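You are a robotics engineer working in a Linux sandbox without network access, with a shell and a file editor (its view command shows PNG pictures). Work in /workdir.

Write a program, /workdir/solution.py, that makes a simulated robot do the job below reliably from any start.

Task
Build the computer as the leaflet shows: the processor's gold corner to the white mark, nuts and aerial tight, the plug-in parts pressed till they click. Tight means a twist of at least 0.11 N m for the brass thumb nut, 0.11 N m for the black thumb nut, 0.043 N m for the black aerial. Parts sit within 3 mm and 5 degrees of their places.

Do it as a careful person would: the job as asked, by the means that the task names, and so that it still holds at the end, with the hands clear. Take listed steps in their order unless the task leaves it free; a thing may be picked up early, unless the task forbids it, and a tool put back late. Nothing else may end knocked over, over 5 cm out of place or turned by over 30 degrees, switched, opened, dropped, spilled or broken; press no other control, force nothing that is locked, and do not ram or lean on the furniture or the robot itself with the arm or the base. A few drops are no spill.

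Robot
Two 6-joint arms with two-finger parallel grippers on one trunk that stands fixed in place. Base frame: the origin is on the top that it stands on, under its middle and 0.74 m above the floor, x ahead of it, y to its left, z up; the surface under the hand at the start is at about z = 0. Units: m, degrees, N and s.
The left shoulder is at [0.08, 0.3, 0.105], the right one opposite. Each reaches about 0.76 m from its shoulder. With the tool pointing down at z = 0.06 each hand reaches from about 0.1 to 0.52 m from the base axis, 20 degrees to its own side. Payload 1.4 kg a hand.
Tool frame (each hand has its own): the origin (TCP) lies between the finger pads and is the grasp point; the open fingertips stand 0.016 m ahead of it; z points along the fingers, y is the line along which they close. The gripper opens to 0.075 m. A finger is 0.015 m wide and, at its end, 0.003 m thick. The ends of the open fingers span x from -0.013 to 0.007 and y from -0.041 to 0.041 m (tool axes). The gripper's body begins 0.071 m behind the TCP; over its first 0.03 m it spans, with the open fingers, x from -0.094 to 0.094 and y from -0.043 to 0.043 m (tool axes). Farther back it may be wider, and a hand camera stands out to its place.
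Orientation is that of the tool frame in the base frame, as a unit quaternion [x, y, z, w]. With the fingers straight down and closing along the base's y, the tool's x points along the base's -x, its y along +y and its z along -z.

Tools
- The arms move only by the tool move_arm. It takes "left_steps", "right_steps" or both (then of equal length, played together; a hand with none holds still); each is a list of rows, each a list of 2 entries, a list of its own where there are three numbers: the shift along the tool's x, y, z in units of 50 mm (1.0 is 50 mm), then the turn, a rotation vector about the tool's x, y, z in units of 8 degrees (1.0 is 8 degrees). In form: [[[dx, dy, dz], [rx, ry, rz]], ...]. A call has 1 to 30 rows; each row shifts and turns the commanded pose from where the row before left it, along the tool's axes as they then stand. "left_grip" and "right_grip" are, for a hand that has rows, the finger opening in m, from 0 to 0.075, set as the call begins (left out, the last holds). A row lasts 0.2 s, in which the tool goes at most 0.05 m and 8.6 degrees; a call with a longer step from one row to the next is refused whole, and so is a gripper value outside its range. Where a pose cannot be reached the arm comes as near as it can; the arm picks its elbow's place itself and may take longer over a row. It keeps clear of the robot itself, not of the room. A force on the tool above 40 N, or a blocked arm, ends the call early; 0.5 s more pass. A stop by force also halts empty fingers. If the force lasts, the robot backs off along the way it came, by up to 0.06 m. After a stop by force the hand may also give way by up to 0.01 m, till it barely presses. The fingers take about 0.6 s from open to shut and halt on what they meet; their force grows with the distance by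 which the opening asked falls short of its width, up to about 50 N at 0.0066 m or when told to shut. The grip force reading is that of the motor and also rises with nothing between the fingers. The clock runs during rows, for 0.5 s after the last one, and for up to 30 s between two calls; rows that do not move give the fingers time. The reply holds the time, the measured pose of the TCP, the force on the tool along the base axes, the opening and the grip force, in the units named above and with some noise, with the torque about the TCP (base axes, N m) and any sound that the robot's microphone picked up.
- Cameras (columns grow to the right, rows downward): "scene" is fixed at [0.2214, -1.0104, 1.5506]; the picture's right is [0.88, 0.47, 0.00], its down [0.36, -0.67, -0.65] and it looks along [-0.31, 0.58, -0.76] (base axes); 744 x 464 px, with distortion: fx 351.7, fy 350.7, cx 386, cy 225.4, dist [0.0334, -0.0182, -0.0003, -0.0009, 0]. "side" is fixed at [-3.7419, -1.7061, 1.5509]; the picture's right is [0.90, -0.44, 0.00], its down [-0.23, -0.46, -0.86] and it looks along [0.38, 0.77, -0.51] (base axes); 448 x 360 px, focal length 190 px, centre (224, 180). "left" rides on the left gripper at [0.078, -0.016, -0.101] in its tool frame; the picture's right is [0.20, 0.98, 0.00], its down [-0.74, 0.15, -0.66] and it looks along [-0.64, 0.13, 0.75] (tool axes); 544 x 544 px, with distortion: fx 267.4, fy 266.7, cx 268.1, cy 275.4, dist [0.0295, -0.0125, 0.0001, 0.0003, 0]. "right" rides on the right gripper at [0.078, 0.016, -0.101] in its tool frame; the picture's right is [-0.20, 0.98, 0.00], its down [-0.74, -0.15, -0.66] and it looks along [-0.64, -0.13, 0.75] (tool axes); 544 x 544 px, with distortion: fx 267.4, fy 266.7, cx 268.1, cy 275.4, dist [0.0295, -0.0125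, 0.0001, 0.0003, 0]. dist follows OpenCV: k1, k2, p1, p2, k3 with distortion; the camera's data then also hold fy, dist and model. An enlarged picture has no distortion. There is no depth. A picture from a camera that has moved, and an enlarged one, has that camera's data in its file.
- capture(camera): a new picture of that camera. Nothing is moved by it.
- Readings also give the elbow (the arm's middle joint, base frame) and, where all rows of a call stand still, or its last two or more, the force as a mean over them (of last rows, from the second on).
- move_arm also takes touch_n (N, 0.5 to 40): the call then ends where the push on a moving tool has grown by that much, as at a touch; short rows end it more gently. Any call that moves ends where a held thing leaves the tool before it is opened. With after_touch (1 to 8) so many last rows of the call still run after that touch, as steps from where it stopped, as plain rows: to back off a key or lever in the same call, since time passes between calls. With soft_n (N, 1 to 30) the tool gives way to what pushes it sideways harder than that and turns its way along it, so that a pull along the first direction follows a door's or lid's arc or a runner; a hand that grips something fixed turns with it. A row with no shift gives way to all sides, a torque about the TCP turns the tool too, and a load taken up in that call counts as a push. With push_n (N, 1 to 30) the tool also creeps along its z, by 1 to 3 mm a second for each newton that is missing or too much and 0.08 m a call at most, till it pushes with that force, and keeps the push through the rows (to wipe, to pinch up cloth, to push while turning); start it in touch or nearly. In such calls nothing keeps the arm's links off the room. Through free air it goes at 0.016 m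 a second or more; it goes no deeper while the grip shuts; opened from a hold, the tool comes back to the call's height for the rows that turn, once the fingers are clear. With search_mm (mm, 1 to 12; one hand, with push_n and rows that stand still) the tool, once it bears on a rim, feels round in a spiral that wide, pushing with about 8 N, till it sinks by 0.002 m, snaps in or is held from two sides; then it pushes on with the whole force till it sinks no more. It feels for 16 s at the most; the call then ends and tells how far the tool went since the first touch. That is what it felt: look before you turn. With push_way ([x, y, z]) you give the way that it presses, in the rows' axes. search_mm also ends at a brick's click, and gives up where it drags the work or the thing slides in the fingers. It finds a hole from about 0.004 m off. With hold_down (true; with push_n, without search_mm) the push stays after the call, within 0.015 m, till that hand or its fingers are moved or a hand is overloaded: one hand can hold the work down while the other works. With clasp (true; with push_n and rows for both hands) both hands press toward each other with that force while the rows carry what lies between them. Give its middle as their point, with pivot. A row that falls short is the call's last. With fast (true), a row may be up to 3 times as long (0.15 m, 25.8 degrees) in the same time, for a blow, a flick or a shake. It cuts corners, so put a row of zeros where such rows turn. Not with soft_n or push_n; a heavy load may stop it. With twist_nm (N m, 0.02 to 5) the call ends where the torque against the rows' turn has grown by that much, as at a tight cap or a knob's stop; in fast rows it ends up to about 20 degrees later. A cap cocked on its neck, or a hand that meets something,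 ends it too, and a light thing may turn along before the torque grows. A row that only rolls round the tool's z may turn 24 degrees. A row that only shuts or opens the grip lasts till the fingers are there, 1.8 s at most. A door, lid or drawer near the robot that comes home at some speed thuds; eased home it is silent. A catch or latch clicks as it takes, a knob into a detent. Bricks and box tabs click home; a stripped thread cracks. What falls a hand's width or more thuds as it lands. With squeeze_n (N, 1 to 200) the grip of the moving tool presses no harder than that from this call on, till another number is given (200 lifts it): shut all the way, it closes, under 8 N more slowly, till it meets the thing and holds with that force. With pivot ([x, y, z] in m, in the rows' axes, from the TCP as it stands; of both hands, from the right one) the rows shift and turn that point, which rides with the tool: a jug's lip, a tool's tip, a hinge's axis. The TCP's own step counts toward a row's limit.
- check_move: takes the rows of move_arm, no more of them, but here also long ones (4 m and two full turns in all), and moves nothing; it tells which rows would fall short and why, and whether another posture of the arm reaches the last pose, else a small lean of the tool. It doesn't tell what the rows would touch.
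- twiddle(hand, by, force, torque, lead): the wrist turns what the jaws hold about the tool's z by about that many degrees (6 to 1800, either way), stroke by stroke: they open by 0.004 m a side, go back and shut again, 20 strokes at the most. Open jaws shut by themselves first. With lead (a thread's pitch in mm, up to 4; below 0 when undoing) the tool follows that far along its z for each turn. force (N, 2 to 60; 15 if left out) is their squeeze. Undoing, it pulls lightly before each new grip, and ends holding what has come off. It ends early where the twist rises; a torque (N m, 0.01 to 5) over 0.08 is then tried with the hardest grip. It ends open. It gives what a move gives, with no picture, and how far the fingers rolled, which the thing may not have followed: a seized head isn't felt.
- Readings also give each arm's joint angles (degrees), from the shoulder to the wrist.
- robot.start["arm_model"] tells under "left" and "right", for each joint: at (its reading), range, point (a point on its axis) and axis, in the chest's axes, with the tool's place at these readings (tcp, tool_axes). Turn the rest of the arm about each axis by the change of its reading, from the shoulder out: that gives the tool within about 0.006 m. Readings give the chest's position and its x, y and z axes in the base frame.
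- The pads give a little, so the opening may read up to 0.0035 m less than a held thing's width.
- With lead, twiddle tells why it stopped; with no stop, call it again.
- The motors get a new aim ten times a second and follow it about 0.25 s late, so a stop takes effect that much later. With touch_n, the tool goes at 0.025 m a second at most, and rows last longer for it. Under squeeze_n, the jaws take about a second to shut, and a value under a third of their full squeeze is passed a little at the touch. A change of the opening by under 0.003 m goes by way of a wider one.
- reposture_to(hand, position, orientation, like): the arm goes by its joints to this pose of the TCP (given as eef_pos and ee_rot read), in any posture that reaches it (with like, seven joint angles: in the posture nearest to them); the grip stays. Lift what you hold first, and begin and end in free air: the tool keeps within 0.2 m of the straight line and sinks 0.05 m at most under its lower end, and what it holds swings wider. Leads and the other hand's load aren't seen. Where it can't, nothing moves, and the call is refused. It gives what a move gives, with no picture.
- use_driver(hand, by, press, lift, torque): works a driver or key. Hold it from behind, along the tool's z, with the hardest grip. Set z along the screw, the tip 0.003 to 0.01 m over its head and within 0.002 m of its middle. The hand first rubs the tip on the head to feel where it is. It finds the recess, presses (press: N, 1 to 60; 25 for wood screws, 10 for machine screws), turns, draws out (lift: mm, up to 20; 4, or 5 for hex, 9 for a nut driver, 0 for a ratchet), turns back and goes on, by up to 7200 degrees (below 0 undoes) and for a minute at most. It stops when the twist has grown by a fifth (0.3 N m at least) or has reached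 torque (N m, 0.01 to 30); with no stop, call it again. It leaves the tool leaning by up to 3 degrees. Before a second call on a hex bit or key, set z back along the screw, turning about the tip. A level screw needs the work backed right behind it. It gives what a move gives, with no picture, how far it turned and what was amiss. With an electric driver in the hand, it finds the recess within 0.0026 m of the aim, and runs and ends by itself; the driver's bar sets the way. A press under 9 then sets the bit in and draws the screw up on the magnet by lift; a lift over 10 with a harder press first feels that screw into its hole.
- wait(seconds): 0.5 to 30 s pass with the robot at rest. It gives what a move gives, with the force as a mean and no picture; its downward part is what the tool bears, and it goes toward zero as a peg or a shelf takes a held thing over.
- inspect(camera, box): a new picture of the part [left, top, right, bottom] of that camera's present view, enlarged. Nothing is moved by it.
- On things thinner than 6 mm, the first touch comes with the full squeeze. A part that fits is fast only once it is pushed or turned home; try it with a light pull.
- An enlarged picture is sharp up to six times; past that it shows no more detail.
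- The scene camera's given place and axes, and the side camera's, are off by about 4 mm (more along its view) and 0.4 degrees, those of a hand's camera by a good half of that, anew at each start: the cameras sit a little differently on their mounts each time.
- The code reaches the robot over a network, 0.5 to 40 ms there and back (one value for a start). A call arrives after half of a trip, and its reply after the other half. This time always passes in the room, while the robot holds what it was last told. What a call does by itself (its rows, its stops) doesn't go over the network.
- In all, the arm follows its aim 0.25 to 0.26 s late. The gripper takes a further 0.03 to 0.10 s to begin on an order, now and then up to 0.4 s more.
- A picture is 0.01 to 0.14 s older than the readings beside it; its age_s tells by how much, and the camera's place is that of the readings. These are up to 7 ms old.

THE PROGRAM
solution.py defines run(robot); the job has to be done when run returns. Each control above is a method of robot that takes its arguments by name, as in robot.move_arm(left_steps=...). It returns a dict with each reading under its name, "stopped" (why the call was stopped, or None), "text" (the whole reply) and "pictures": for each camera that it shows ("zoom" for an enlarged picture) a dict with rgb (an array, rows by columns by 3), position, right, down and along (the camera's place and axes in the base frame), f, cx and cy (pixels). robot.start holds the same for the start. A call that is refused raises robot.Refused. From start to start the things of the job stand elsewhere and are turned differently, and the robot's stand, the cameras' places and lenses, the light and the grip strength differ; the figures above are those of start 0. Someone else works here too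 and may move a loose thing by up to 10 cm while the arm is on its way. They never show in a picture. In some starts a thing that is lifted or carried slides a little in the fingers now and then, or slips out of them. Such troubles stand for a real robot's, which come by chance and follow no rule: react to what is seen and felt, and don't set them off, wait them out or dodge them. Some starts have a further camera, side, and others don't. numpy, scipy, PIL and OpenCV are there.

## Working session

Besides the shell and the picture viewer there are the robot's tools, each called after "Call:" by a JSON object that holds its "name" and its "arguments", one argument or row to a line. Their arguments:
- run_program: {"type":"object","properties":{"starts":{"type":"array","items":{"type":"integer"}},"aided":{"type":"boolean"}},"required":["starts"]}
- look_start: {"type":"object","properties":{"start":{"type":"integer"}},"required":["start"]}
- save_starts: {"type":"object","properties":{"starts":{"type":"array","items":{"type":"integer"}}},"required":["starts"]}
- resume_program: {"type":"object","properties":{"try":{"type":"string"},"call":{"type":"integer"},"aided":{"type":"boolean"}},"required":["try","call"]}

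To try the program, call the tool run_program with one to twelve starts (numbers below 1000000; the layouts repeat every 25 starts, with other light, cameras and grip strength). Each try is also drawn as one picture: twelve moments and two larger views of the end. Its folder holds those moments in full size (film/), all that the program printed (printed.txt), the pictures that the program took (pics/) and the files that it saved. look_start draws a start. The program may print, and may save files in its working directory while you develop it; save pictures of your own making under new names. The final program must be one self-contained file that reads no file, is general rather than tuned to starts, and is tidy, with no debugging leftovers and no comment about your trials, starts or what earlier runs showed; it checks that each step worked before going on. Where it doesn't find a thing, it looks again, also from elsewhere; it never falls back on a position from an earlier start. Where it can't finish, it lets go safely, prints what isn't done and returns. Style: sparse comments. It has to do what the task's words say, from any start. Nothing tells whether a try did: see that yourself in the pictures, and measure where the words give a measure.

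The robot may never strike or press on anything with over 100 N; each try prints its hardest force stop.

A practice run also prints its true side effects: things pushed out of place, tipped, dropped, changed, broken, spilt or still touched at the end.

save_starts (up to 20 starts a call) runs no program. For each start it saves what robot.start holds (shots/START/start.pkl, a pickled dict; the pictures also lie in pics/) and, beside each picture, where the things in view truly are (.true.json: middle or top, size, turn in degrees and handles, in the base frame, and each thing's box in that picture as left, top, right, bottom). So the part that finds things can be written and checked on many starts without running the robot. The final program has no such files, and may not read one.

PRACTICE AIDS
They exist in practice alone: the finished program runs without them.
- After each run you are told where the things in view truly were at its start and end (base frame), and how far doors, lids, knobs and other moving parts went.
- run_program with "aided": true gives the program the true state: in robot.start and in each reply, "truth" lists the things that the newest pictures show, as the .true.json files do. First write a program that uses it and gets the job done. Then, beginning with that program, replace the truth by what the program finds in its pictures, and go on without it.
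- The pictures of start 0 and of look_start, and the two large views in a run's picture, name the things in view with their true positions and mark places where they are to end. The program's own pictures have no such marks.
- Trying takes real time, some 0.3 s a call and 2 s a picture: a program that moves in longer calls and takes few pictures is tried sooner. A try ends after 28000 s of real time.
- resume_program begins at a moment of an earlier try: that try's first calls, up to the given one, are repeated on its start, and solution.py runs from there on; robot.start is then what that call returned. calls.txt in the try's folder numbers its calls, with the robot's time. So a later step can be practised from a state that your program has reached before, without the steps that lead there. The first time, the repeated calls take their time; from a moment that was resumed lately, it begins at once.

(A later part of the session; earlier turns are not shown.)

```bash
cd /workdir; ls runs; ls runs/007*; head -45 runs/007*/printed.txt | cut -c1-220; grep -c . runs/007*/printed.txt; grep -v '\[\]$' runs/007*/printed.txt | cut -c1-400
```

```text
003_start4
004_start0
005_start0
006_start0
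007_start0
007_start1
007_start2
runs/007_start0:
calls.txt
film
film.png
log.pkl
pics
printed.txt
solution.py

runs/007_start1:
calls.txt
film
film.png
log.pkl
pics
printed.txt
solution.py

runs/007_start2:
calls.txt
film
film.png
log.pkl
pics
printed.txt
solution.py
==> runs/007_start0/printed.txt <==
left t 1.0 cmd [0.3968 0.2971 0.11  ] err [ 0.  -0.2  0. ] [0. 0. 0.] None [-1.1, -0.5, 0.2] [0.03, -0.01, 0.01] [0.4, 25.8, 0.0, 76.5, 79.2, 89.8, 0.5] 0.075 []
left t 1.9 cmd [0.3968 0.2971 0.11  ] err [ 0.  -0.2  0. ] [0. 0. 0.] None [0.1, 0.9, -0.1] [0.0, 0.02, 0.02] [0.4, 25.8, 0.0, 76.5, 79.2, 89.8, 0.5] 0.075 []
left t 2.8 cmd [0.3968 0.2971 0.11  ] err [ 0.  -0.2  0. ] [0. 0. 0.] None [0.0, 0.0, -1.0] [0.01, 0.0, -0.01] [0.4, 25.8, 0.0, 76.5, 79.2, 89.8, 0.5] 0.075 []
left t 3.8 cmd [0.3968 0.2971 0.11  ] err [ 0.  -0.2  0. ] [0. 0. 0.] None [0.1, 0.7, -0.1] [0.0, -0.02, -0.03] [0.4, 25.8, 0.0, 76.5, 79.2, 89.8, 0.5] 0.075 []
left t 4.7 cmd [0.3968 0.2971 0.11  ] err [ 0.  -0.2  0. ] [0. 0. 0.] None [0.5, -0.2, 0.4] [0.01, 0.04, -0.03] [0.4, 25.8, 0.0, 76.5, 79.2, 89.8, 0.5] 0.075 []
left t 5.6 cmd [0.3968 0.2971 0.11  ] err [ 0.  -0.2  0. ] [0. 0. 0.] None [0.3, -0.4, -0.5] [0.05, 0.0, -0.02] [0.4, 25.8, 0.0, 76.5, 79.2, 89.8, 0.5] 0.075 []
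left t 6.5 cmd [0.3978 0.2971 0.11  ] err [-1.  -0.2  0. ] [0. 0. 0.] None [0.8, 0.4, 0.8] [-0.01, 0.04, -0.01] [0.4, 25.8, 0.0, 76.5, 79.2, 89.8, 0.5] 0.075 []
left t 7.5 cmd [0.3988 0.2971 0.11  ] err [-1.9  0.   0. ] [0. 0. 0.] None [-2.4, -0.1, -2.2] [0.02, -0.02, 0.04] [0.3, 25.9, 0.0, 76.4, 79.2, 89.8, 0.5] 0.075 []
left t 8.4 cmd [0.3998 0.2971 0.11  ] err [-1.5 -0.2  1.4] [ 0.   -0.23  0.  ] None [-2.4, -0.2, 0.2] [0.04, -0.01, -0.01] [0.4, 26.0, 0.0, 75.9, 79.5, 89.8, 0.5] 0.075 []
left t 9.3 cmd [0.4008 0.2971 0.11  ] err [-0.9 -0.3  0.5] [ 0.   -0.11  0.  ] None [-1.8, -0.4, -0.6] [0.04, -0.04, 0.01] [0.4, 26.5, 0.0, 75.3, 79.5, 89.8, 0.5] 0.075 []
left t 10.3 cmd [0.4018 0.2971 0.11  ] err [-1.1 -0.1  1.1] [ 0.   -0.23  0.  ] None [-3.0, 0.0, -1.0] [-0.02, -0.03, 0.0] [0.3, 26.6, 0.0, 75.1, 79.6, 89.8, 0.5] 0.075 []
left t 11.2 cmd [0.4028 0.2971 0.11  ] err [-0.2 -0.3  0.6] [ 0.   -0.23  0.  ] None [-3.2, -0.1, -1.1] [0.01, -0.01, 0.01] [0.4, 27.1, 0.0, 74.5, 79.8, 89.8, 0.5] 0.075 []
left t 12.1 cmd [0.4028 0.2981 0.11  ] err [ 0.  -0.6  0.6] [ 0.   -0.23  0.12] None [-3.2, 0.0, 0.2] [0.0, 0.01, 0.01] [0.3, 27.1, 0.0, 74.5, 79.7, 89.8, 0.4] 0.075 []
left t 13.1 cmd [0.4028 0.2991 0.11  ] err [-0.1 -0.2  0.7] [ 0.   -0.23  0.12] None [-0.9, -0.1, 0.5] [0.01, -0.02, 0.06] [0.1, 27.1, 0.0, 74.5, 79.7, 89.8, 0.3] 0.075 []
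left t 14.0 cmd [0.4028 0.3001 0.11  ] err [-0.1 -1.1  0.7] [ 0.   -0.23  0.12] None [0.9, -0.8, 1.0] [0.01, 0.02, 0.07] [0.1, 27.1, 0.0, 74.5, 79.7, 89.8, 0.3] 0.075 []
left t 14.9 cmd [0.4028 0.3011 0.11  ] err [-0.4 -1.   0.6] [ 0.   -0.11  0.23] None [0.2, -0.9, -1.3] [0.04, -0.02, 0.03] [-0.1, 27.1, 0.0, 74.5, 79.8, 89.8, 0.1] 0.075 []
left t 15.9 cmd [0.4028 0.3021 0.11  ] err [-0.3 -2.   0.5] [ 0.   -0.11  0.23] None [-1.1, -1.0, -0.8] [0.02, -0.04, 0.01] [-0.1, 27.1, 0.0, 74.5, 79.8, 89.8, 0.1] 0.075 []
left t 16.8 cmd [0.4028 0.3031 0.11  ] err [-0.2 -1.5  0.7] [ 0.   -0.11  0.23] None [0.9, -0.5, 0.6] [0.0, 0.0, 0.04] [-0.3, 27.1, 0.0, 74.5, 79.8, 89.8, -0.1] 0.075 []
left t 17.7 cmd [0.4028 0.3021 0.11  ] err [-0.3 -0.5  0.8] [ 0.   -0.11  0.23] None [3.7, 0.2, 0.7] [0.01, -0.02, 0.05] [-0.3, 27.0, 0.0, 74.5, 79.8, 89.8, -0.1] 0.075 []
left t 18.6 cmd [0.4028 0.3011 0.11  ] err [-0.3 -0.5  0.5] [ 0.   -0.11  0.11] None [-0.3, 0.3, 0.6] [-0.02, 0.01, 0.0] [-0.2, 27.1, 0.0, 74.5, 79.8, 89.8, 0.0] 0.075 []
left t 19.6 cmd [0.4028 0.3001 0.11  ] err [-0.3  0.5  0.4] [ 0.   -0.11  0.  ] None [-2.4, -0.3, -1.0] [-0.03, 0.0, 0.0] [-0.2, 27.1, 0.0, 74.5, 79.8, 89.8, 0.0] 0.075 []
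left t 20.5 cmd [0.4028 0.2991 0.11  ] err [-0.3  0.5  0.6] [ 0.   -0.11  0.  ] None [-4.8, 1.1, -1.8] [-0.02, -0.05, -0.04] [0.0, 27.1, 0.0, 74.4, 79.9, 89.8, 0.0] 0.075 []
left t 21.4 cmd [0.4028 0.2981 0.11  ] err [-0.3  0.8  0.4] [-0.   -0.   -0.11] None [-2.0, -0.2, -1.5] [0.0, -0.03, 0.01] [0.1, 27.2, 0.0, 74.4, 79.9, 89.8, 0.1] 0.075 []
left t 22.4 cmd [0.4028 0.2971 0.11  ] err [-0.5  0.7  0.3] [-0.   -0.11 -0.11] None [-1.6, 0.2, -0.7] [0.02, 0.01, -0.04] [0.2, 27.2, 0.0, 74.4, 79.9, 89.8, 0.3] 0.075 []
left t 27.1 cmd [0.4028 0.2971 0.11  ] err [-0.4  0.6  0.3] [-0.   -0.11 -0.11] None [-0.3, 0.0, 0.1] [0.02, -0.04, -0.04] [0.3, 27.2, 0.0, 74.4, 79.9, 89.8, 0.3] 0.075 []
skip board 0 0 [0.44880968 0.27981521 0.12174289]
left t 29.0 cmd [0.4078 0.2798 0.1232] err [ 0.7  0.2 -1.3] [-0.06  0.51 -0.25] None [2.2, 0.3, 1.3] [-0.03, 0.04, -0.05] [3.5, 3.9, 0.0, 102.0, 49.7, 91.3, 3.0] 0.075 []
left t 30.7 cmd [0.3843 0.2798 0.1156] err [ 1.2 -0.6  1.1] [-0.18  0.38 -0.19] None [1.5, 0.7, 0.8] [0.0, 0.04, -0.03] [4.5, -13.9, 0.0, 124.9, 29.4, 92.6, 3.4] 0.075 []
left t 33.7 cmd [0.4208 0.2775 0.1248] err [-0.9 -0.2  0. ] [ 0.2  -0.1  -0.38] None [-2.8, -0.5, -0.8] [-0.01, -0.01, -0.02] [3.8, 16.9, 0.0, 84.1, 69.9, 102.2, 52.5] 0.075 []
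left t 38.1 cmd [0.4282 0.2787 0.1248] err [-0.9 -0.1  1.5] [ 0.3  -0.06  0.57] None [-2.5, -0.7, -0.7] [-0.01, -0.01, 0.01] [3.4, 18.1, 0.0, 82.2, 69.1, 79.7, -45.1] 0.075 []
left t 43.9 cmd [0.4202 0.2825 0.1245] err [ 0.2 -0.8  0.8] [ 0.06 -0.3  -0.27] None [-0.4, 0.2, -0.6] [-0.02, -0.02, -0.01] [0.6, 19.4, 0.0, 80.6, 79.7, 100.1, 90.3] 0.075 []
left t 45.7 cmd [0.4298 0.2675 0.1245] err [-8.9 14.7  0.8] [-7.0000e-02  1.3000e-01 -1.5339e+02] None [-10.0, 1.4, -4.8] [0.04, -0.06, -0.11] [0.8, 19.8, 0.0, 80.2, 84.8, 98.9, 117.7] 0.075 ['left hand out of reach, app
left t 46.6 cmd [0.4298 0.2675 0.1245] err [-8.7 15.4  0.5] [-8.0000e-02  1.2000e-01 -1.5348e+02] None [-1.8, 0.4, -0.3] [0.02, 0.02, -0.01] [0.7, 19.8, 0.0, 80.2, 84.7, 98.9, 117.7] 0.075 []
skip board 0 -10 [0.46437894 0.27981521 0.1162146 ]
left t 53.0 cmd [0.4123 0.2957 0.1217] err [ 37.6 -29.6  -0.9] [   0.26   -0.18 -153.07] None [-0.5, 0.6, 0.6] [0.06, -0.02, -0.01] [8.6, 36.7, 0.0, 57.0, 86.1, 89.9, -34.5] 0.075 []
left t 58.9 cmd [0.4214 0.251  0.1217] err [ 0.9 49.  -0.7] [  -0.39   -0.27 -153.84] None [1.9, 0.2, 0.4] [-0.03, -0.03, -0.01] [-7.1, 19.8, 0.0, 82.2, 78.2, 89.8, 89.1] 0.075 []
left t 60.7 cmd [0.35 0.25 0.15] err [ 87.3  61.6 -20.8] [-11.26  10.1  124.39] None [-4.4, 0.0, -1.4] [0.03, -0.04, 0.02] [-7.1, 22.6, 0.0, 76.1, 85.4, 91.3, 117.6] 0.075 ['left hand out of reach, approached as far as t
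skip frame 0 0 [0.36708921 0.00337288 0.12577986]
left t 61.6 cmd [0.3133 0.0031 0.1259] err [148.4 319.2  -0.6] [-21.64  15.   123.78] None [-2.9, -1.3, -1.3] [0.0, -0.06, 0.03] [-7.9, 28.9, 0.0, 67.6, 87.5, 92.1, 117.1] 0.075 ['left hand out of reach, approached as fa
skip frame -45 0 [ 0.36446888 -0.00969891  0.12577986]
left t 64.2 cmd [0.3262 0.0281 0.1259] err [107.3 292.4  -5.8] [-21.09  15.04 124.04] None [2.7, 0.7, 1.5] [0.04, 0.0, 0.06] [-7.7, 11.6, 0.0, 93.3, 61.2, 94.4, 75.3] 0.075 []
skip frame -90 5 [ 0.35337288 -0.0069333   0.12682871]
left t 66.8 cmd [0.3543 0.0064 0.1268] err [ 80.5 339.2  -9. ] [-17.31   5.75 103.87] None [0.7, -0.7, -0.2] [0.02, -0.03, -0.06] [-17.5, 15.5, 0.0, 91.1, 71.3, 79.3, 117.3] 0.075 ['left hand out of reach, approached as 
skip frame -120 0 [ 0.3443764  -0.01648613  0.12577986]
skip frame 0 0 [ 0.34708921 -0.08662712  0.12577986]

==> runs/007_start1/printed.txt <==
left t 1.0 cmd [0.3976 0.2966 0.1114] err [ 0.1 -0.2  0. ] [0. 0. 0.] None [0.0, -0.7, 0.2] [0.02, -0.02, 0.02] [0.4, 25.7, 0.0, 76.2, 79.2, 89.7, 0.4] 0.075 []
left t 1.9 cmd [0.3976 0.2966 0.1114] err [ 0.1 -0.2  0. ] [0. 0. 0.] None [0.1, -0.3, 0.0] [-0.03, 0.01, 0.02] [0.4, 25.7, 0.0, 76.2, 79.2, 89.7, 0.4] 0.075 []
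left t 2.9 cmd [0.3976 0.2966 0.1114] err [ 0.1 -0.2  0. ] [0. 0. 0.] None [-0.1, 0.6, -0.6] [-0.02, 0.02, 0.02] [0.4, 25.7, 0.0, 76.2, 79.2, 89.7, 0.4] 0.075 []
left t 3.8 cmd [0.3976 0.2966 0.1114] err [ 0.1 -0.2  0. ] [0. 0. 0.] None [0.5, -0.1, -0.1] [0.03, 0.0, 0.03] [0.4, 25.7, 0.0, 76.2, 79.2, 89.7, 0.4] 0.075 []
left t 4.7 cmd [0.3976 0.2966 0.1114] err [ 0.1 -0.2  0. ] [0. 0. 0.] None [-0.5, -0.3, 0.0] [-0.02, 0.0, 0.05] [0.4, 25.7, 0.0, 76.2, 79.2, 89.7, 0.4] 0.075 []
left t 5.7 cmd [0.3976 0.2966 0.1114] err [ 0.1 -0.2  0. ] [0. 0. 0.] None [-0.4, -0.2, 0.2] [0.0, 0.0, 0.0] [0.4, 25.7, 0.0, 76.2, 79.2, 89.7, 0.4] 0.075 []
left t 6.6 cmd [0.3986 0.2966 0.1114] err [-0.7  0.2  0.2] [0. 0. 0.] None [-3.0, 0.2, -2.2] [-0.01, -0.08, 0.03] [0.4, 25.8, 0.0, 76.2, 79.3, 89.7, 0.4] 0.075 []
left t 7.5 cmd [0.3996 0.2966 0.1114] err [ 0.3 -0.2  0.1] [0. 0. 0.] None [-3.0, -1.0, -0.4] [0.0, 0.01, 0.0] [0.4, 26.1, 0.0, 75.7, 79.3, 89.7, 0.4] 0.075 []
left t 8.5 cmd [0.4006 0.2966 0.1114] err [1.1 0.4 1.4] [ 0.   -0.34  0.12] None [5.7, -0.9, 2.6] [0.01, 0.08, 0.04] [0.3, 26.4, 0.0, 75.0, 79.5, 89.7, 0.4] 0.075 []
left t 9.4 cmd [0.4016 0.2966 0.1114] err [-0.1 -0.2  1. ] [-0.   -0.11  0.  ] None [-2.4, 0.8, -0.7] [-0.03, -0.03, 0.0] [0.4, 26.4, 0.0, 75.0, 79.6, 89.7, 0.4] 0.075 []
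left t 10.4 cmd [0.4026 0.2966 0.1114] err [-0.4 -0.3  0.8] [-0.   -0.11  0.  ] None [-1.3, -0.1, -1.7] [0.0, -0.04, -0.01] [0.4, 26.6, 0.0, 74.7, 79.6, 89.7, 0.4] 0.075 []
left t 11.3 cmd [0.4036 0.2966 0.1114] err [-0.2 -0.3  0.9] [-0.   -0.11  0.  ] None [-3.0, 0.2, -1.4] [-0.01, -0.03, 0.0] [0.5, 26.9, 0.0, 74.2, 79.8, 89.7, 0.4] 0.075 []
left t 12.2 cmd [0.4036 0.2976 0.1114] err [ 0.6 -1.   0.7] [-0.   -0.11  0.  ] None [-2.4, 0.3, -0.2] [-0.05, -0.02, 0.04] [0.4, 27.1, 0.0, 74.1, 79.8, 89.7, 0.4] 0.075 []
left t 13.2 cmd [0.4036 0.2986 0.1114] err [ 0.7 -1.6  0.6] [ 0.   -0.11  0.11] None [-2.3, -0.1, -0.5] [0.0, -0.01, 0.01] [0.3, 27.1, 0.0, 74.1, 79.8, 89.7, 0.4] 0.075 []
left t 14.1 cmd [0.4036 0.2996 0.1114] err [ 0.6 -1.6  0.5] [ 0.   -0.11  0.11] None [-0.9, -0.1, -1.5] [-0.03, -0.02, 0.04] [0.2, 27.1, 0.0, 74.1, 79.8, 89.7, 0.2] 0.075 []
left t 15.1 cmd [0.4036 0.3006 0.1114] err [ 0.6 -1.8  0.5] [ 0.   -0.11  0.11] None [-1.6, 0.1, 0.6] [-0.01, 0.01, 0.03] [0.1, 27.1, 0.0, 74.1, 79.8, 89.7, 0.1] 0.075 []
left t 16.0 cmd [0.4036 0.3016 0.1114] err [ 0.7 -1.8  0.6] [-0.   -0.11  0.  ] None [-0.7, -0.6, -0.5] [-0.02, 0.01, 0.0] [-0.1, 27.1, 0.0, 74.0, 79.8, 89.7, -0.1] 0.075 []
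left t 16.9 cmd [0.4036 0.3026 0.1114] err [ 0.4 -2.   0.7] [-0.   -0.11  0.  ] None [-2.0, -1.0, -0.1] [0.0, -0.02, 0.02] [-0.2, 27.1, 0.0, 74.0, 79.8, 89.7, -0.2] 0.075 []
left t 17.9 cmd [0.4036 0.3016 0.1114] err [ 0.4 -1.1  0.7] [-0.   -0.11  0.  ] None [-1.6, -0.3, -0.2] [-0.02, -0.01, 0.03] [-0.2, 27.1, 0.0, 74.0, 79.8, 89.7, -0.2] 0.075 []
left t 18.8 cmd [0.4036 0.3006 0.1114] err [ 0.4 -0.9  0.2] [-0.   -0.   -0.11] None [-0.2, -0.6, 0.8] [0.0, -0.02, 0.03] [-0.1, 27.1, 0.0, 74.1, 79.8, 89.7, -0.1] 0.075 []
left t 19.8 cmd [0.4036 0.2996 0.1114] err [ 0.  -0.6  0.3] [-0.   -0.   -0.11] None [-2.0, -0.1, -0.6] [0.0, -0.04, -0.02] [0.0, 27.1, 0.0, 74.1, 79.9, 89.7, -0.1] 0.075 []
left t 20.7 cmd [0.4036 0.2986 0.1114] err [0.  0.  0.4] [-0.   -0.   -0.11] None [-1.8, 0.3, -0.7] [-0.03, 0.0, 0.01] [0.1, 27.1, 0.0, 74.1, 79.9, 89.7, 0.0] 0.075 []
left t 21.6 cmd [0.4036 0.2976 0.1114] err [0.1 0.9 0.5] [-0.   -0.   -0.11] None [-1.0, -0.1, -0.6] [-0.03, -0.02, -0.01] [0.1, 27.1, 0.0, 74.1, 79.9, 89.7, 0.1] 0.075 []
left t 22.6 cmd [0.4036 0.2966 0.1114] err [0.1 0.9 0.2] [0. 0. 0.] None [-1.2, 0.8, -0.5] [0.01, -0.03, 0.03] [0.2, 27.1, 0.0, 74.1, 79.9, 89.7, 0.2] 0.075 []
left t 27.3 cmd [0.4036 0.2966 0.1114] err [0.1 0.8 0.2] [0. 0. 0.] None [0.3, 0.7, -1.2] [-0.04, -0.03, -0.03] [0.3, 27.1, 0.0, 74.1, 79.9, 89.7, 0.2] 0.075 []
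left t 28.7 cmd [0.4399 0.263  0.1218] err [-0.6  0.3  0.4] [-0.11 -0.    0.11] None [-11.4, 0.6, -4.6] [-0.03, -0.05, 0.02] [4.9, 36.3, 0.0, 57.3, 86.4, 89.9, 5.0] 0.075 []
left t 30.7 cmd [0.3988 0.263  0.1237] err [ 0.3 -0.9 -0.8] [0.22 0.51 0.05] None [5.9, 1.1, 3.3] [-0.08, 0.1, -0.09] [7.1, 2.1, 0.0, 103.7, 49.8, 93.1, 6.5] 0.075 []
left t 32.4 cmd [0.3751 0.263  0.1163] err [ 0.3 -0.3 -0. ] [-0.11  0.27 -0.04] None [1.4, 0.3, 1.3] [-0.02, 0.05, 0.01] [8.6, -15.7, 0.0, 126.2, 30.1, 95.3, 6.6] 0.075 []
left t 35.4 cmd [0.4114 0.2614 0.1251] err [-1.  -0.3  0.4] [ 0.45  0.13 -0.18] None [-1.8, 0.3, -2.0] [0.01, -0.01, -0.02] [6.6, 15.5, 0.0, 85.7, 70.6, 102.8, 55.4] 0.075 []
left t 39.9 cmd [0.419  0.261  0.1251] err [0.  0.7 0.9] [ 0.26 -0.19  0.43] None [-0.4, -0.3, -0.2] [0.04, 0.01, 0.01] [6.2, 16.4, 0.0, 84.6, 68.0, 80.0, -42.5] 0.075 []
left t 45.7 cmd [0.41   0.2666 0.1247] err [ 0.1 -1.1  0.9] [ 0.06 -0.3  -0.27] None [-1.8, -0.4, -1.5] [-0.03, -0.03, 0.0] [3.3, 17.3, 0.0, 83.3, 79.7, 100.1, 93.1] 0.075 []
left t 52.4 cmd [0.42   0.2494 0.1247] err [0.9 1.6 0.1] [ 0.1  -0.11  0.58] None [-0.1, 0.3, -0.4] [0.05, -0.04, 0.05] [10.1, 20.4, 0.0, 79.3, 78.3, 80.3, -79.3] 0.075 []
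left t 53.3 cmd [0.42   0.2494 0.1247] err [1.  1.7 0.1] [ 0.1  -0.11  0.58] None [0.4, 0.1, 0.8] [0.02, -0.05, 0.05] [10.1, 20.4, 0.0, 79.3, 78.3, 80.3, -79.2] 0.075 []
skip board 0 -10 [0.45543948 0.26295915 0.11606631]
left t 55.4 cmd [0.4018 0.2797 0.1218] err [ 15.6 -26.3   1.4] [ -1.66  10.57 122.85] None [1.6, -0.5, 1.5] [-0.03, 0.01, -0.02] [9.5, 16.2, 0.0, 85.4, 79.8, 81.3, -117.5] 0.075 ['left hand out of reach, approached as fa
left t 59.5 cmd [0.4112 0.2329 0.1218] err [28.4 43.7 -1.9] [-5.96  7.21 78.79] None [1.0, -0.3, 1.1] [-0.01, -0.05, 0.0] [2.9, 36.1, 0.0, 58.0, 87.1, 81.5, -28.1] 0.075 ['left hand out of reach, approached as far as the
left t 63.9 cmd [0.35 0.25 0.15] err [ 61.9 -23.5   3.2] [-5.39  7.94 79.05] None [0.0, -0.1, -2.1] [-0.01, -0.01, -0.06] [7.7, 21.2, 0.0, 72.0, 87.3, 96.2, 86.9] 0.075 []
skip frame 0 0 [0.3681614  0.00357802 0.12582282]
left t 64.7 cmd [0.3143 0.0033 0.1264] err [104.9 220.7  27.7] [-12.41  15.67  78.46] None [-6.0, 2.7, -3.3] [-0.04, 0.0, -0.01] [8.1, 22.6, 0.0, 69.8, 87.6, 96.6, 87.3] 0.075 ['left hand out of reach, approached as far 
skip frame -45 0 [ 0.36537209 -0.01031201  0.12582282]
left t 67.3 cmd [0.3271 0.0276 0.1264] err [ 71.7 210.5  21.6] [-11.72  15.66  78.9 ] None [0.0, 0.2, 0.5] [0.03, 0.01, 0.03] [4.7, 7.6, 0.0, 91.5, 64.4, 88.6, 42.2] 0.075 []
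skip frame -90 5 [ 0.35357802 -0.00799766  0.12696495]
left t 70.9 cmd [0.3551 0.0071 0.127 ] err [ 68.9 252.9  14.2] [-12.    14.87  78.25] None [-1.9, -1.0, -0.8] [0.02, 0.0, -0.03] [-5.8, 23.1, 0.0, 75.9, 87.5, 78.1, 102.0] 0.075 []
skip frame -120 0 [ 0.34401795 -0.01751724  0.12582282]
skip frame 0 0 [ 0.3481614  -0.08642198  0.12582282]

==> runs/007_start2/printed.txt <==
left t 1.0 cmd [0.3975 0.2966 0.1105] err [ 0.  -0.2  0. ] [0. 0. 0.] None [-0.2, -0.2, 0.2] [0.0, -0.03, 0.03] [0.4, 25.8, 0.0, 76.3, 79.2, 89.8, 0.4] 0.0751 []
left t 1.9 cmd [0.3975 0.2966 0.1105] err [ 0.  -0.2  0. ] [0. 0. 0.] None [0.1, 0.1, 0.8] [0.01, -0.02, 0.0] [0.4, 25.8, 0.0, 76.3, 79.2, 89.8, 0.4] 0.0751 []
left t 2.9 cmd [0.3975 0.2966 0.1105] err [ 0.  -0.2  0. ] [0. 0. 0.] None [0.2, -0.4, 0.0] [0.01, 0.0, -0.01] [0.4, 25.8, 0.0, 76.3, 79.2, 89.8, 0.4] 0.0751 []
< truncated lines 133-152 >
....0751 []
left t 22.8 cmd [0.4035 0.2966 0.1105] err [0.  0.8 0.6] [-0.   -0.11 -0.11] None [0.0, -0.4, -0.2] [0.02, -0.04, -0.03] [0.3, 27.2, 0.0, 74.2, 79.8, 89.8, 0.2] 0.0751 []
left t 27.6 cmd [0.4035 0.2966 0.1105] err [0.  0.7 0.5] [-0.   -0.11 -0.11] None [-0.3, 1.0, -0.3] [-0.01, 0.01, -0.01] [0.3, 27.2, 0.0, 74.2, 79.8, 89.8, 0.2] 0.0751 []
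left t 28.7 cmd [0.4171 0.2911 0.1219] err [-0.1  0.9  0. ] [-0.   -0.34 -0.11] None [-2.1, 0.0, 0.0] [-0.02, -0.02, -0.01] [1.1, 29.1, 0.0, 68.6, 82.0, 90.0, 1.0] 0.0751 []
left t 30.9 cmd [0.376  0.2911 0.1235] err [ 0.3  1.8 -1.6] [-0.11  0.18 -0.02] None [6.4, -1.1, 2.9] [0.04, 0.11, 0.09] [1.4, -3.6, 0.0, 109.7, 49.1, 90.5, 1.3] 0.0751 []
left t 32.5 cmd [0.3524 0.2911 0.1159] err [-0.7  1.2 -0.9] [-0.32  0.38 -0.12] None [1.2, 0.6, 1.0] [-0.04, 0.02, -0.05] [1.8, -22.0, 0.0, 130.7, 31.7, 90.8, 1.4] 0.0751 []
left t 35.6 cmd [0.3887 0.2889 0.125 ] err [-1.  -1.4 -0.7] [ 0.12 -0.27 -0.14] None [-2.1, 0.0, -0.9] [0.0, -0.03, 0.0] [2.3, 9.3, 0.0, 93.6, 67.5, 101.9, 51.2] 0.0751 []
left t 40.1 cmd [0.3966 0.2897 0.125 ] err [-0.   0.6 -0.3] [ 0.49 -0.31  0.2 ] None [0.6, 0.2, -0.6] [-0.01, -0.04, 0.04] [1.8, 10.9, 0.0, 91.6, 67.1, 79.3, -47.1] 0.0751 []
left t 46.0 cmd [0.3879 0.2938 0.1247] err [-1.1 -0.8  0.2] [-0.1  -0.32 -0.11] None [-0.1, 0.1, -0.1] [-0.03, 0.01, -0.02] [-1.4, 11.7, 0.0, 90.6, 77.2, 99.9, 88.5] 0.0751 []
left t 52.7 cmd [0.3981 0.2782 0.1247] err [-0.7  1.5  0.3] [ 0.18 -0.19  0.59] None [-1.1, -0.2, -1.2] [0.03, -0.06, 0.03] [6.0, 14.3, 0.0, 87.3, 77.2, 80.2, -83.4] 0.0751 []
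left t 53.6 cmd [0.3981 0.2782 0.1247] err [-0.6  1.5  0.4] [ 0.18 -0.19  0.59] None [-1.2, 0.3, -0.3] [0.03, -0.01, 0.03] [6.0, 14.3, 0.0, 87.3, 77.1, 80.2, -83.4] 0.0751 []
skip board 0 -10 [0.43269502 0.29113697 0.11630796]
left t 55.5 cmd [0.3799 0.3069 0.1219] err [ 14.7 -25.3   2.4] [ -1.87  11.21 127.12] None [0.2, -0.7, 2.0] [-0.06, -0.01, 0.04] [5.3, 11.0, 0.0, 91.7, 79.1, 81.0, -117.4] 0.0751 ['left hand out of reach, approached as f
left t 61.4 cmd [0.3896 0.2616 0.1219] err [33.6 53.5 -3. ] [ -1.91  11.14 126.41] None [-2.2, -0.6, -0.5] [-0.07, -0.08, 0.01] [-7.3, 34.7, 0.0, 61.9, 87.0, 81.7, 9.2] 0.0751 []
left t 63.6 cmd [0.35 0.25 0.15] err [ 86.5  59.2 -24.4] [-8.44 17.08 56.72] None [8.9, 1.1, 2.0] [-0.05, 0.03, -0.02] [-7.4, 33.3, 0.0, 62.1, 87.4, 88.0, 49.6] 0.0751 ['left hand out of reach, approached as far as the a
skip frame 0 0 [0.36737629 0.00371591 0.12592514]
left t 64.6 cmd [0.3135 0.0034 0.1262] err [140.1 289.   -1. ] [-13.25  24.4   56.44] None [-0.3, 0.9, 0.7] [-0.04, 0.05, 0.02] [-4.6, 35.8, 0.0, 57.7, 87.6, 88.7, 52.9] 0.0751 ['left hand out of reach, approached as far
skip frame -45 0 [ 0.36491444 -0.00965935  0.12592514]
left t 67.2 cmd [0.3266 0.0282 0.1262] err [111.4 285.7 -10.2] [-12.62  25.05  56.46] None [2.2, 0.5, 0.0] [0.0, 0.03, 0.02] [-10.4, 26.9, 0.0, 74.6, 71.9, 72.7, 7.1] 0.0751 []
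skip frame -90 5 [ 0.35371591 -0.00720663  0.12699845]
left t 69.2 cmd [0.3544 0.0068 0.127 ] err [ 98.3 309.9 -14.5] [-15.65   7.45  19.05] None [-2.6, -1.3, -0.7] [0.02, -0.05, -0.04] [-11.4, 39.9, 0.0, 56.4, 87.8, 77.7, 37.6] 0.0751 ['left hand out of reach, approached as
skip frame -120 0 [ 0.34452993 -0.01690627  0.12592514]
skip frame 0 0 [ 0.34737629 -0.08628409  0.12592514]
runs/007_start0/printed.txt:82
runs/007_start1/printed.txt:82
runs/007_start2/printed.txt:82
runs/007_start0/printed.txt:skip board 0 0 [0.44880968 0.27981521 0.12174289]
runs/007_start0/printed.txt:left t 45.7 cmd [0.4298 0.2675 0.1245] err [-8.9 14.7  0.8] [-7.0000e-02  1.3000e-01 -1.5339e+02] None [-10.0, 1.4, -4.8] [0.04, -0.06, -0.11] [0.8, 19.8, 0.0, 80.2, 84.8, 98.9, 117.7] 0.075 ['left hand out of reach, approached as far as the arm can: row 5 (row 5: joint 6 at its end (1 is at the shoulder); short by 0.003 m and 4.0 degrees)']
runs/007_start0/printed.txt:skip board 0 -10 [0.46437894 0.27981521 0.1162146 ]
runs/007_start0/printed.txt:left t 60.7 cmd [0.35 0.25 0.15] err [ 87.3  61.6 -20.8] [-11.26  10.1  124.39] None [-4.4, 0.0, -1.4] [0.03, -0.04, 0.02] [-7.1, 22.6, 0.0, 76.1, 85.4, 91.3, 117.6] 0.075 ['left hand out of reach, approached as far as the arm can: row 6 (row 6: joint 4, 6 at its end (1 is at the shoulder); short by 0.004 m and 6.0 degrees)']
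runs/007_start0/printed.txt:skip frame 0 0 [0.36708921 0.00337288 0.12577986]
runs/007_start0/printed.txt:left t 61.6 cmd [0.3133 0.0031 0.1259] err [148.4 319.2  -0.6] [-21.64  15.   123.78] None [-2.9, -1.3, -1.3] [0.0, -0.06, 0.03] [-7.9, 28.9, 0.0, 67.6, 87.5, 92.1, 117.1] 0.075 ['left hand out of reach, approached as far as the arm can: row 2 (row 2: joint 4, 6 at its end (1 is at the shoulder); short by 0.03 m and 1.0 degrees)']
runs/007_start0/printed.txt:skip frame -45 0 [ 0.36446888 -0.00969891  0.12577986]
runs/007_start0/printed.txt:skip frame -90 5 [ 0.35337288 -0.0069333   0.12682871]
runs/007_start0/printed.txt:left t 66.8 cmd [0.3543 0.0064 0.1268] err [ 80.5 339.2  -9. ] [-17.31   5.75 103.87] None [0.7, -0.7, -0.2] [0.02, -0.03, -0.06] [-17.5, 15.5, 0.0, 91.1, 71.3, 79.3, 117.3] 0.075 ['left hand out of reach, approached as far as the arm can: row 10 (row 10: joint 6 at its end (1 is at the shoulder); short by 0.001 m and 3.0 degrees)']
runs/007_start0/printed.txt:skip frame -120 0 [ 0.3443764  -0.01648613  0.12577986]
runs/007_start0/printed.txt:skip frame 0 0 [ 0.34708921 -0.08662712  0.12577986]
runs/007_start0/printed.txt:left t 68.4 cmd [ 0.2933 -0.0869  0.1259] err [215.6 408.2   5.2] [-22.79   9.94 111.62] None [-5.0, -0.7, -2.2] [-0.03, -0.05, 0.06] [-6.2, 37.7, 0.0, 52.3, 87.9, 95.1, 107.6] 0.075 ['left hand out of reach, approached as far as the arm can: row 5 (row 5: joint 4 at its end (1 is at the shoulder); short by 0.011 m and 3.0 degrees)']
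runs/007_start0/printed.txt:skip frame -45 0 [ 0.34446888 -0.09969891  0.12577986]
runs/007_start0/printed.txt:skip frame -90 5 [ 0.33337288 -0.0969333   0.12682871]
runs/007_start0/printed.txt:skip frame 30 5 [ 0.33431797 -0.08361235  0.12682871]
runs/007_start0/printed.txt:skip frame -120 0 [ 0.3243764  -0.10648613  0.12577986]
runs/007_start0/printed.txt:left t 75.2 cmd [0.2633 0.1031 0.1259] err [ 77.7 132.5  -2.3] [-29.59  14.8  109.58] None [-2.9, 1.4, -2.6] [-0.08, -0.04, -0.11] [4.5, -5.5, 0.0, 110.8, 70.3, 89.0, 117.5] 0.075 ['left hand out of reach, approached as far as the arm can: row 4 (row 4: joint 6 at its end (1 is at the shoulder); short by 0.006 m and 2.0 degrees)']
runs/007_start0/printed.txt:left t 87.1 cmd [0.3043 0.1064 0.1268] err [ 23.2 163.7 -21.9] [-30.09  11.69  99.89] None [0.9, 1.1, -0.1] [0.04, 0.01, 0.0] [-15.5, -12.3, 0.0, 127.1, 60.2, 67.2, 117.4] 0.075 ['left hand out of reach, approached as far as the arm can: row 19 (row 19: joint 6 at its end (1 is at the shoulder); short by 0.001 m and 4.0 degrees)']
runs/007_start0/printed.txt:left t 96.9 cmd [0.35 0.3  0.15] err [-153.9  -30.9  -59.4] [-29.15   7.    63.29] None [1.1, 0.2, 1.1] [0.02, -0.02, -0.03] [-22.9, -38.9, 0.0, 141.6, 67.7, 72.1, 46.0] 0.075 ["left hand out of reach, approached as far as the arm can: row 15 (row 15: the arm would meet the robot's body; short by 0.003 m and 2.0 degrees)"]
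runs/007_start0/printed.txt:skip frame 0 0 [ 0.36790924 -0.00374087  0.12632396]
runs/007_start0/printed.txt:skip frame 45 0 [0.36530894 0.01001855 0.12632396]
runs/007_start0/printed.txt:skip frame 90 5 [0.35374087 0.00770279 0.1274422 ]
runs/007_start0/printed.txt:skip frame 120 0 [0.34428507 0.01738029 0.12632396]
runs/007_start0/printed.txt:skip frame 0 0 [0.31790924 0.09625913 0.12632396]
runs/007_start0/printed.txt:skip frame 45 0 [0.31530894 0.11001855 0.12632396]
runs/007_start0/printed.txt:skip frame 90 5 [0.30374087 0.10770279 0.1274422 ]
runs/007_start0/printed.txt:skip frame -30 5 [0.30480037 0.09290892 0.1274422 ]
runs/007_start0/printed.txt:skip frame 120 0 [0.29428507 0.11738029 0.12632396]
runs/007_start1/printed.txt:skip board 0 -10 [0.45543948 0.26295915 0.11606631]
runs/007_start1/printed.txt:left t 55.4 cmd [0.4018 0.2797 0.1218] err [ 15.6 -26.3   1.4] [ -1.66  10.57 122.85] None [1.6, -0.5, 1.5] [-0.03, 0.01, -0.02] [9.5, 16.2, 0.0, 85.4, 79.8, 81.3, -117.5] 0.075 ['left hand out of reach, approached as far as the arm can: row 7 (row 7: joint 6 at its end (1 is at the shoulder); short by 0.002 m and 5.0 degrees)']
runs/007_start1/printed.txt:left t 59.5 cmd [0.4112 0.2329 0.1218] err [28.4 43.7 -1.9] [-5.96  7.21 78.79] None [1.0, -0.3, 1.1] [-0.01, -0.05, 0.0] [2.9, 36.1, 0.0, 58.0, 87.1, 81.5, -28.1] 0.075 ['left hand out of reach, approached as far as the arm can: row 17 (row 17: joint 4 at its end (1 is at the shoulder); short by 0.003 m and 3.0 degrees)']
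runs/007_start1/printed.txt:skip frame 0 0 [0.3681614  0.00357802 0.12582282]
runs/007_start1/printed.txt:left t 64.7 cmd [0.3143 0.0033 0.1264] err [104.9 220.7  27.7] [-12.41  15.67  78.46] None [-6.0, 2.7, -3.3] [-0.04, 0.0, -0.01] [8.1, 22.6, 0.0, 69.8, 87.6, 96.6, 87.3] 0.075 ['left hand out of reach, approached as far as the arm can: row 1 (row 1: joint 4 at its end (1 is at the shoulder); short by 0.017 m and 1.0 degrees)']
runs/007_start1/printed.txt:skip frame -45 0 [ 0.36537209 -0.01031201  0.12582282]
runs/007_start1/printed.txt:skip frame -90 5 [ 0.35357802 -0.00799766  0.12696495]
runs/007_start1/printed.txt:skip frame -120 0 [ 0.34401795 -0.01751724  0.12582282]
runs/007_start1/printed.txt:skip frame 0 0 [ 0.3481614  -0.08642198  0.12582282]
runs/007_start1/printed.txt:left t 71.7 cmd [ 0.2943 -0.0867  0.1264] err [134.6 342.3  14.3] [-26.66  31.49 104.65] None [-2.8, 0.0, -1.4] [-0.03, 0.0, -0.02] [-4.6, 24.2, 0.0, 74.2, 87.6, 78.9, 101.6] 0.075 ['left hand out of reach, approached as far as the arm can: row 1 (row 1: joint 4 at its end (1 is at the shoulder); short by 0.01 m and 3.0 degrees)']
runs/007_start1/printed.txt:skip frame -45 0 [ 0.34537209 -0.10031201  0.12582282]
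runs/007_start1/printed.txt:skip frame -90 5 [ 0.33357802 -0.09799766  0.12696495]
runs/007_start1/printed.txt:skip frame 30 5 [ 0.33513717 -0.08290252  0.12696495]
runs/007_start1/printed.txt:skip frame -120 0 [ 0.32401795 -0.10751724  0.12582282]
runs/007_start1/printed.txt:left t 78.8 cmd [0.2643 0.1033 0.1264] err [-7.4 83.  51.9] [-30.    33.62 103.98] None [-1.8, 1.4, -0.8] [0.01, -0.04, -0.01] [8.9, -15.3, 0.0, 109.2, 87.5, 74.9, 115.6] 0.075 ['left hand out of reach, approached as far as the arm can: row 5 (row 5: joint 4, 6 at its end (1 is at the shoulder); short by 0.008 m and 4.0 degrees)']
runs/007_start1/printed.txt:left t 91.0 cmd [0.3051 0.1071 0.127 ] err [-62.2 110.1  27.6] [-30.27  31.91 100.83] None [1.2, 0.9, 0.2] [0.07, -0.04, -0.04] [-13.9, -23.4, 0.0, 127.3, 85.1, 56.6, 117.6] 0.075 ['left hand out of reach, approached as far as the arm can: row 20 (row 20: joint 6 at its end (1 is at the shoulder); short by 0.001 m and 3.0 degrees)']
runs/007_start1/printed.txt:left t 100.0 cmd [0.35 0.3  0.15] err [-192.4  -84.2   12.3] [-36.77  20.03  40.8 ] None [3.5, -0.8, 3.7] [0.11, -0.04, -0.06] [-13.8, -35.2, 0.0, 128.6, 87.7, 59.2, 32.1] 0.075 ['left hand out of reach, approached as far as the arm can: row 11 (row 11: joint 4 at its end (1 is at the shoulder); short by 0.007 m and 3.0 degrees)']
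runs/007_start1/printed.txt:skip frame 0 0 [ 0.36772217 -0.00286836  0.12679621]
runs/007_start1/printed.txt:skip frame 45 0 [0.3645597  0.01050323 0.12679621]
runs/007_start1/printed.txt:skip frame 90 5 [0.35286836 0.00747527 0.12789635]
runs/007_start1/printed.txt:skip frame 120 0 [0.34362299 0.01678202 0.12679621]
runs/007_start1/printed.txt:skip frame 0 0 [0.31772217 0.09713164 0.12679621]
runs/007_start1/printed.txt:skip frame 45 0 [0.3145597  0.11050323 0.12679621]
runs/007_start1/printed.txt:skip frame 90 5 [0.30286836 0.10747527 0.12789635]
runs/007_start1/printed.txt:skip frame -30 5 [0.30503959 0.0937783  0.12789635]
runs/007_start1/printed.txt:skip frame 120 0 [0.29362299 0.11678202 0.12679621]
runs/007_start2/printed.txt:skip board 0 -10 [0.43269502 0.29113697 0.11630796]
runs/007_start2/printed.txt:left t 55.5 cmd [0.3799 0.3069 0.1219] err [ 14.7 -25.3   2.4] [ -1.87  11.21 127.12] None [0.2, -0.7, 2.0] [-0.06, -0.01, 0.04] [5.3, 11.0, 0.0, 91.7, 79.1, 81.0, -117.4] 0.0751 ['left hand out of reach, approached as far as the arm can: row 6 (row 6: joint 6 at its end (1 is at the shoulder); short by 0.002 m and 3.0 degrees)']
runs/007_start2/printed.txt:left t 63.6 cmd [0.35 0.25 0.15] err [ 86.5  59.2 -24.4] [-8.44 17.08 56.72] None [8.9, 1.1, 2.0] [-0.05, 0.03, -0.02] [-7.4, 33.3, 0.0, 62.1, 87.4, 88.0, 49.6] 0.0751 ['left hand out of reach, approached as far as the arm can: row 8 (row 8: joint 4 at its end (1 is at the shoulder); short by 0.005 m and 6.0 degrees)']
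runs/007_start2/printed.txt:skip frame 0 0 [0.36737629 0.00371591 0.12592514]
runs/007_start2/printed.txt:left t 64.6 cmd [0.3135 0.0034 0.1262] err [140.1 289.   -1. ] [-13.25  24.4   56.44] None [-0.3, 0.9, 0.7] [-0.04, 0.05, 0.02] [-4.6, 35.8, 0.0, 57.7, 87.6, 88.7, 52.9] 0.0751 ['left hand out of reach, approached as far as the arm can: row 2 (row 2: joint 4 at its end (1 is at the shoulder); short by 0.029 m and 1.0 degrees)']
runs/007_start2/printed.txt:skip frame -45 0 [ 0.36491444 -0.00965935  0.12592514]
runs/007_start2/printed.txt:skip frame -90 5 [ 0.35371591 -0.00720663  0.12699845]
runs/007_start2/printed.txt:left t 69.2 cmd [0.3544 0.0068 0.127 ] err [ 98.3 309.9 -14.5] [-15.65   7.45  19.05] None [-2.6, -1.3, -0.7] [0.02, -0.05, -0.04] [-11.4, 39.9, 0.0, 56.4, 87.8, 77.7, 37.6] 0.0751 ['left hand out of reach, approached as far as the arm can: row 7 (row 7: joint 4 at its end (1 is at the shoulder); short by 0.003 m and 5.0 degrees)']
runs/007_start2/printed.txt:skip frame -120 0 [ 0.34452993 -0.01690627  0.12592514]
runs/007_start2/printed.txt:skip frame 0 0 [ 0.34737629 -0.08628409  0.12592514]
runs/007_start2/printed.txt:skip frame -45 0 [ 0.34491444 -0.09965935  0.12592514]
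runs/007_start2/printed.txt:skip frame -90 5 [ 0.33371591 -0.09720663  0.12699845]
runs/007_start2/printed.txt:skip frame 30 5 [ 0.33438317 -0.08317861  0.12699845]
runs/007_start2/printed.txt:skip frame -120 0 [ 0.32452993 -0.10690627  0.12592514]
runs/007_start2/printed.txt:skip frame 0 0 [ 0.36784932 -0.00433728  0.12609002]
runs/007_start2/printed.txt:skip frame 45 0 [0.3656883  0.00955446 0.12609002]
runs/007_start2/printed.txt:skip frame 90 5 [0.35433728 0.00766349 0.12720394]
runs/007_start2/printed.txt:skip frame 120 0 [0.34483153 0.01762661 0.12609002]
runs/007_start2/printed.txt:skip frame 0 0 [0.31784932 0.09566272 0.12609002]
runs/007_start2/printed.txt:skip frame 45 0 [0.3156883  0.10955446 0.12609002]
runs/007_start2/printed.txt:skip frame 90 5 [0.30433728 0.10766349 0.12720394]
runs/007_start2/printed.txt:skip frame -30 5 [0.30446814 0.09241206 0.12720394]
runs/007_start2/printed.txt:skip frame 120 0 [0.29483153 0.11762661 0.12609002]
```

```bash
cd /workdir; cat > dev/u.py <<'E'
import pickle,cv2,numpy as np,glob
def load(run):
    L=pickle.load(open(glob.glob(f'/workdir/runs/{run}*/log.pkl')[0],'rb'))
    for e in L:
        if 'png' in e: e['cam']['rgb']=cv2.imdecode(e['png'],1)[...,::-1].copy()
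    return L
def show(ims,out='a',cols=3,labels=None,scale=1,gamma=1):
    h=max(i.shape[0] for i in ims);w=max(i.shape[1] for i in ims);cols=min(cols,len(ims))
    W=np.zeros((h*((len(ims)+cols-1)//cols),w*cols,3),np.uint8)
    for k,i in enumerate(ims):
        i=np.ascontiguousarray(i).copy()
        if i.ndim==2: i=np.dstack([i]*3).copy()
        if gamma!=1: i=(255*(i/255.)**gamma).astype(np.uint8)
        if labels is not None: cv2.putText(i,str(labels[k]),(3,14),0,0.5,(255,255,0),1)
        W[h*(k//cols):h*(k//cols)+i.shape[0],w*(k%cols):w*(k%cols)+i.shape[1]]=i
    if scale!=1: W=cv2.resize(W,None,fx=scale,fy=scale,interpolation=cv2.INTER_AREA if scale<1 else cv2.INTER_CUBIC)
    cv2.imwrite(f'/workdir/tmp/{out}.png',W[...,::-1])
E
cd dev; python3 -c "
from u import *
L=load('007_start1')
print([(i,e['tag'][0],e['side'][0],'z' if 'dist' not in e['cam'] else '') for i,e in enumerate(L)])
k=[1,5,7,11,13,15]
show([L[i]['cam']['rgb'] for i in k],labels=k,gamma=.8)
"
```

```text
[(0, 'b', 'l', ''), (1, 'b', 'l', 'z'), (2, 'b', 'l', ''), (3, 'b', 'l', 'z'), (4, 'b', 'l', ''), (5, 'b', 'l', 'z'), (6, 'b', 'l', ''), (7, 'b', 'l', 'z'), (8, 'b', 'l', ''), (9, 'b', 'l', 'z'), (10, 'b', 'l', ''), (11, 'b', 'l', 'z'), (12, 'b', 'l', ''), (13, 'b', 'l', 'z'), (14, 'b', 'l', ''), (15, 'b', 'l', 'z'), (16, 'b', 'l', ''), (17, 'b', 'l', 'z'), (18, 'f', 'l', ''), (19, 'f', 'l', ''), (20, 'f', 'l', ''), (21, 'f', 'l', ''), (22, 'f', 'l', ''), (23, 'f', 'l', ''), (24, 'f', 'l', ''), (25, 'f', 'l', ''), (26, 'f', 'l', ''), (27, 'f', 'l', ''), (28, 'f', 'l', ''), (29, 'f', 'l', ''), (30, 'f', 'r', ''), (31, 'f', 'r', ''), (32, 'f', 'r', ''), (33, 'f', 'r', ''), (34, 'f', 'r', 'z'), (35, 'f', 'r', ''), (36, 'f', 'r', 'z'), (37, 'f', 'r', ''), (38, 'f', 'r', 'z'), (39, 'f', 'r', ''),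 (40, 'f', 'r', 'z'), (41, 'f', 'r', ''), (42, 'f', 'r', 'z'), (43, 'f', 'r', ''), (44, 'f', 'r', 'z'), (45, 'f', 'r', ''), (46, 'f', 'r', 'z'), (47, 'f', 'r', ''), (48, 'f', 'r', 'z'), (49, 'f', 'r', ''), (50, 'f', 'r', 'z')]
```

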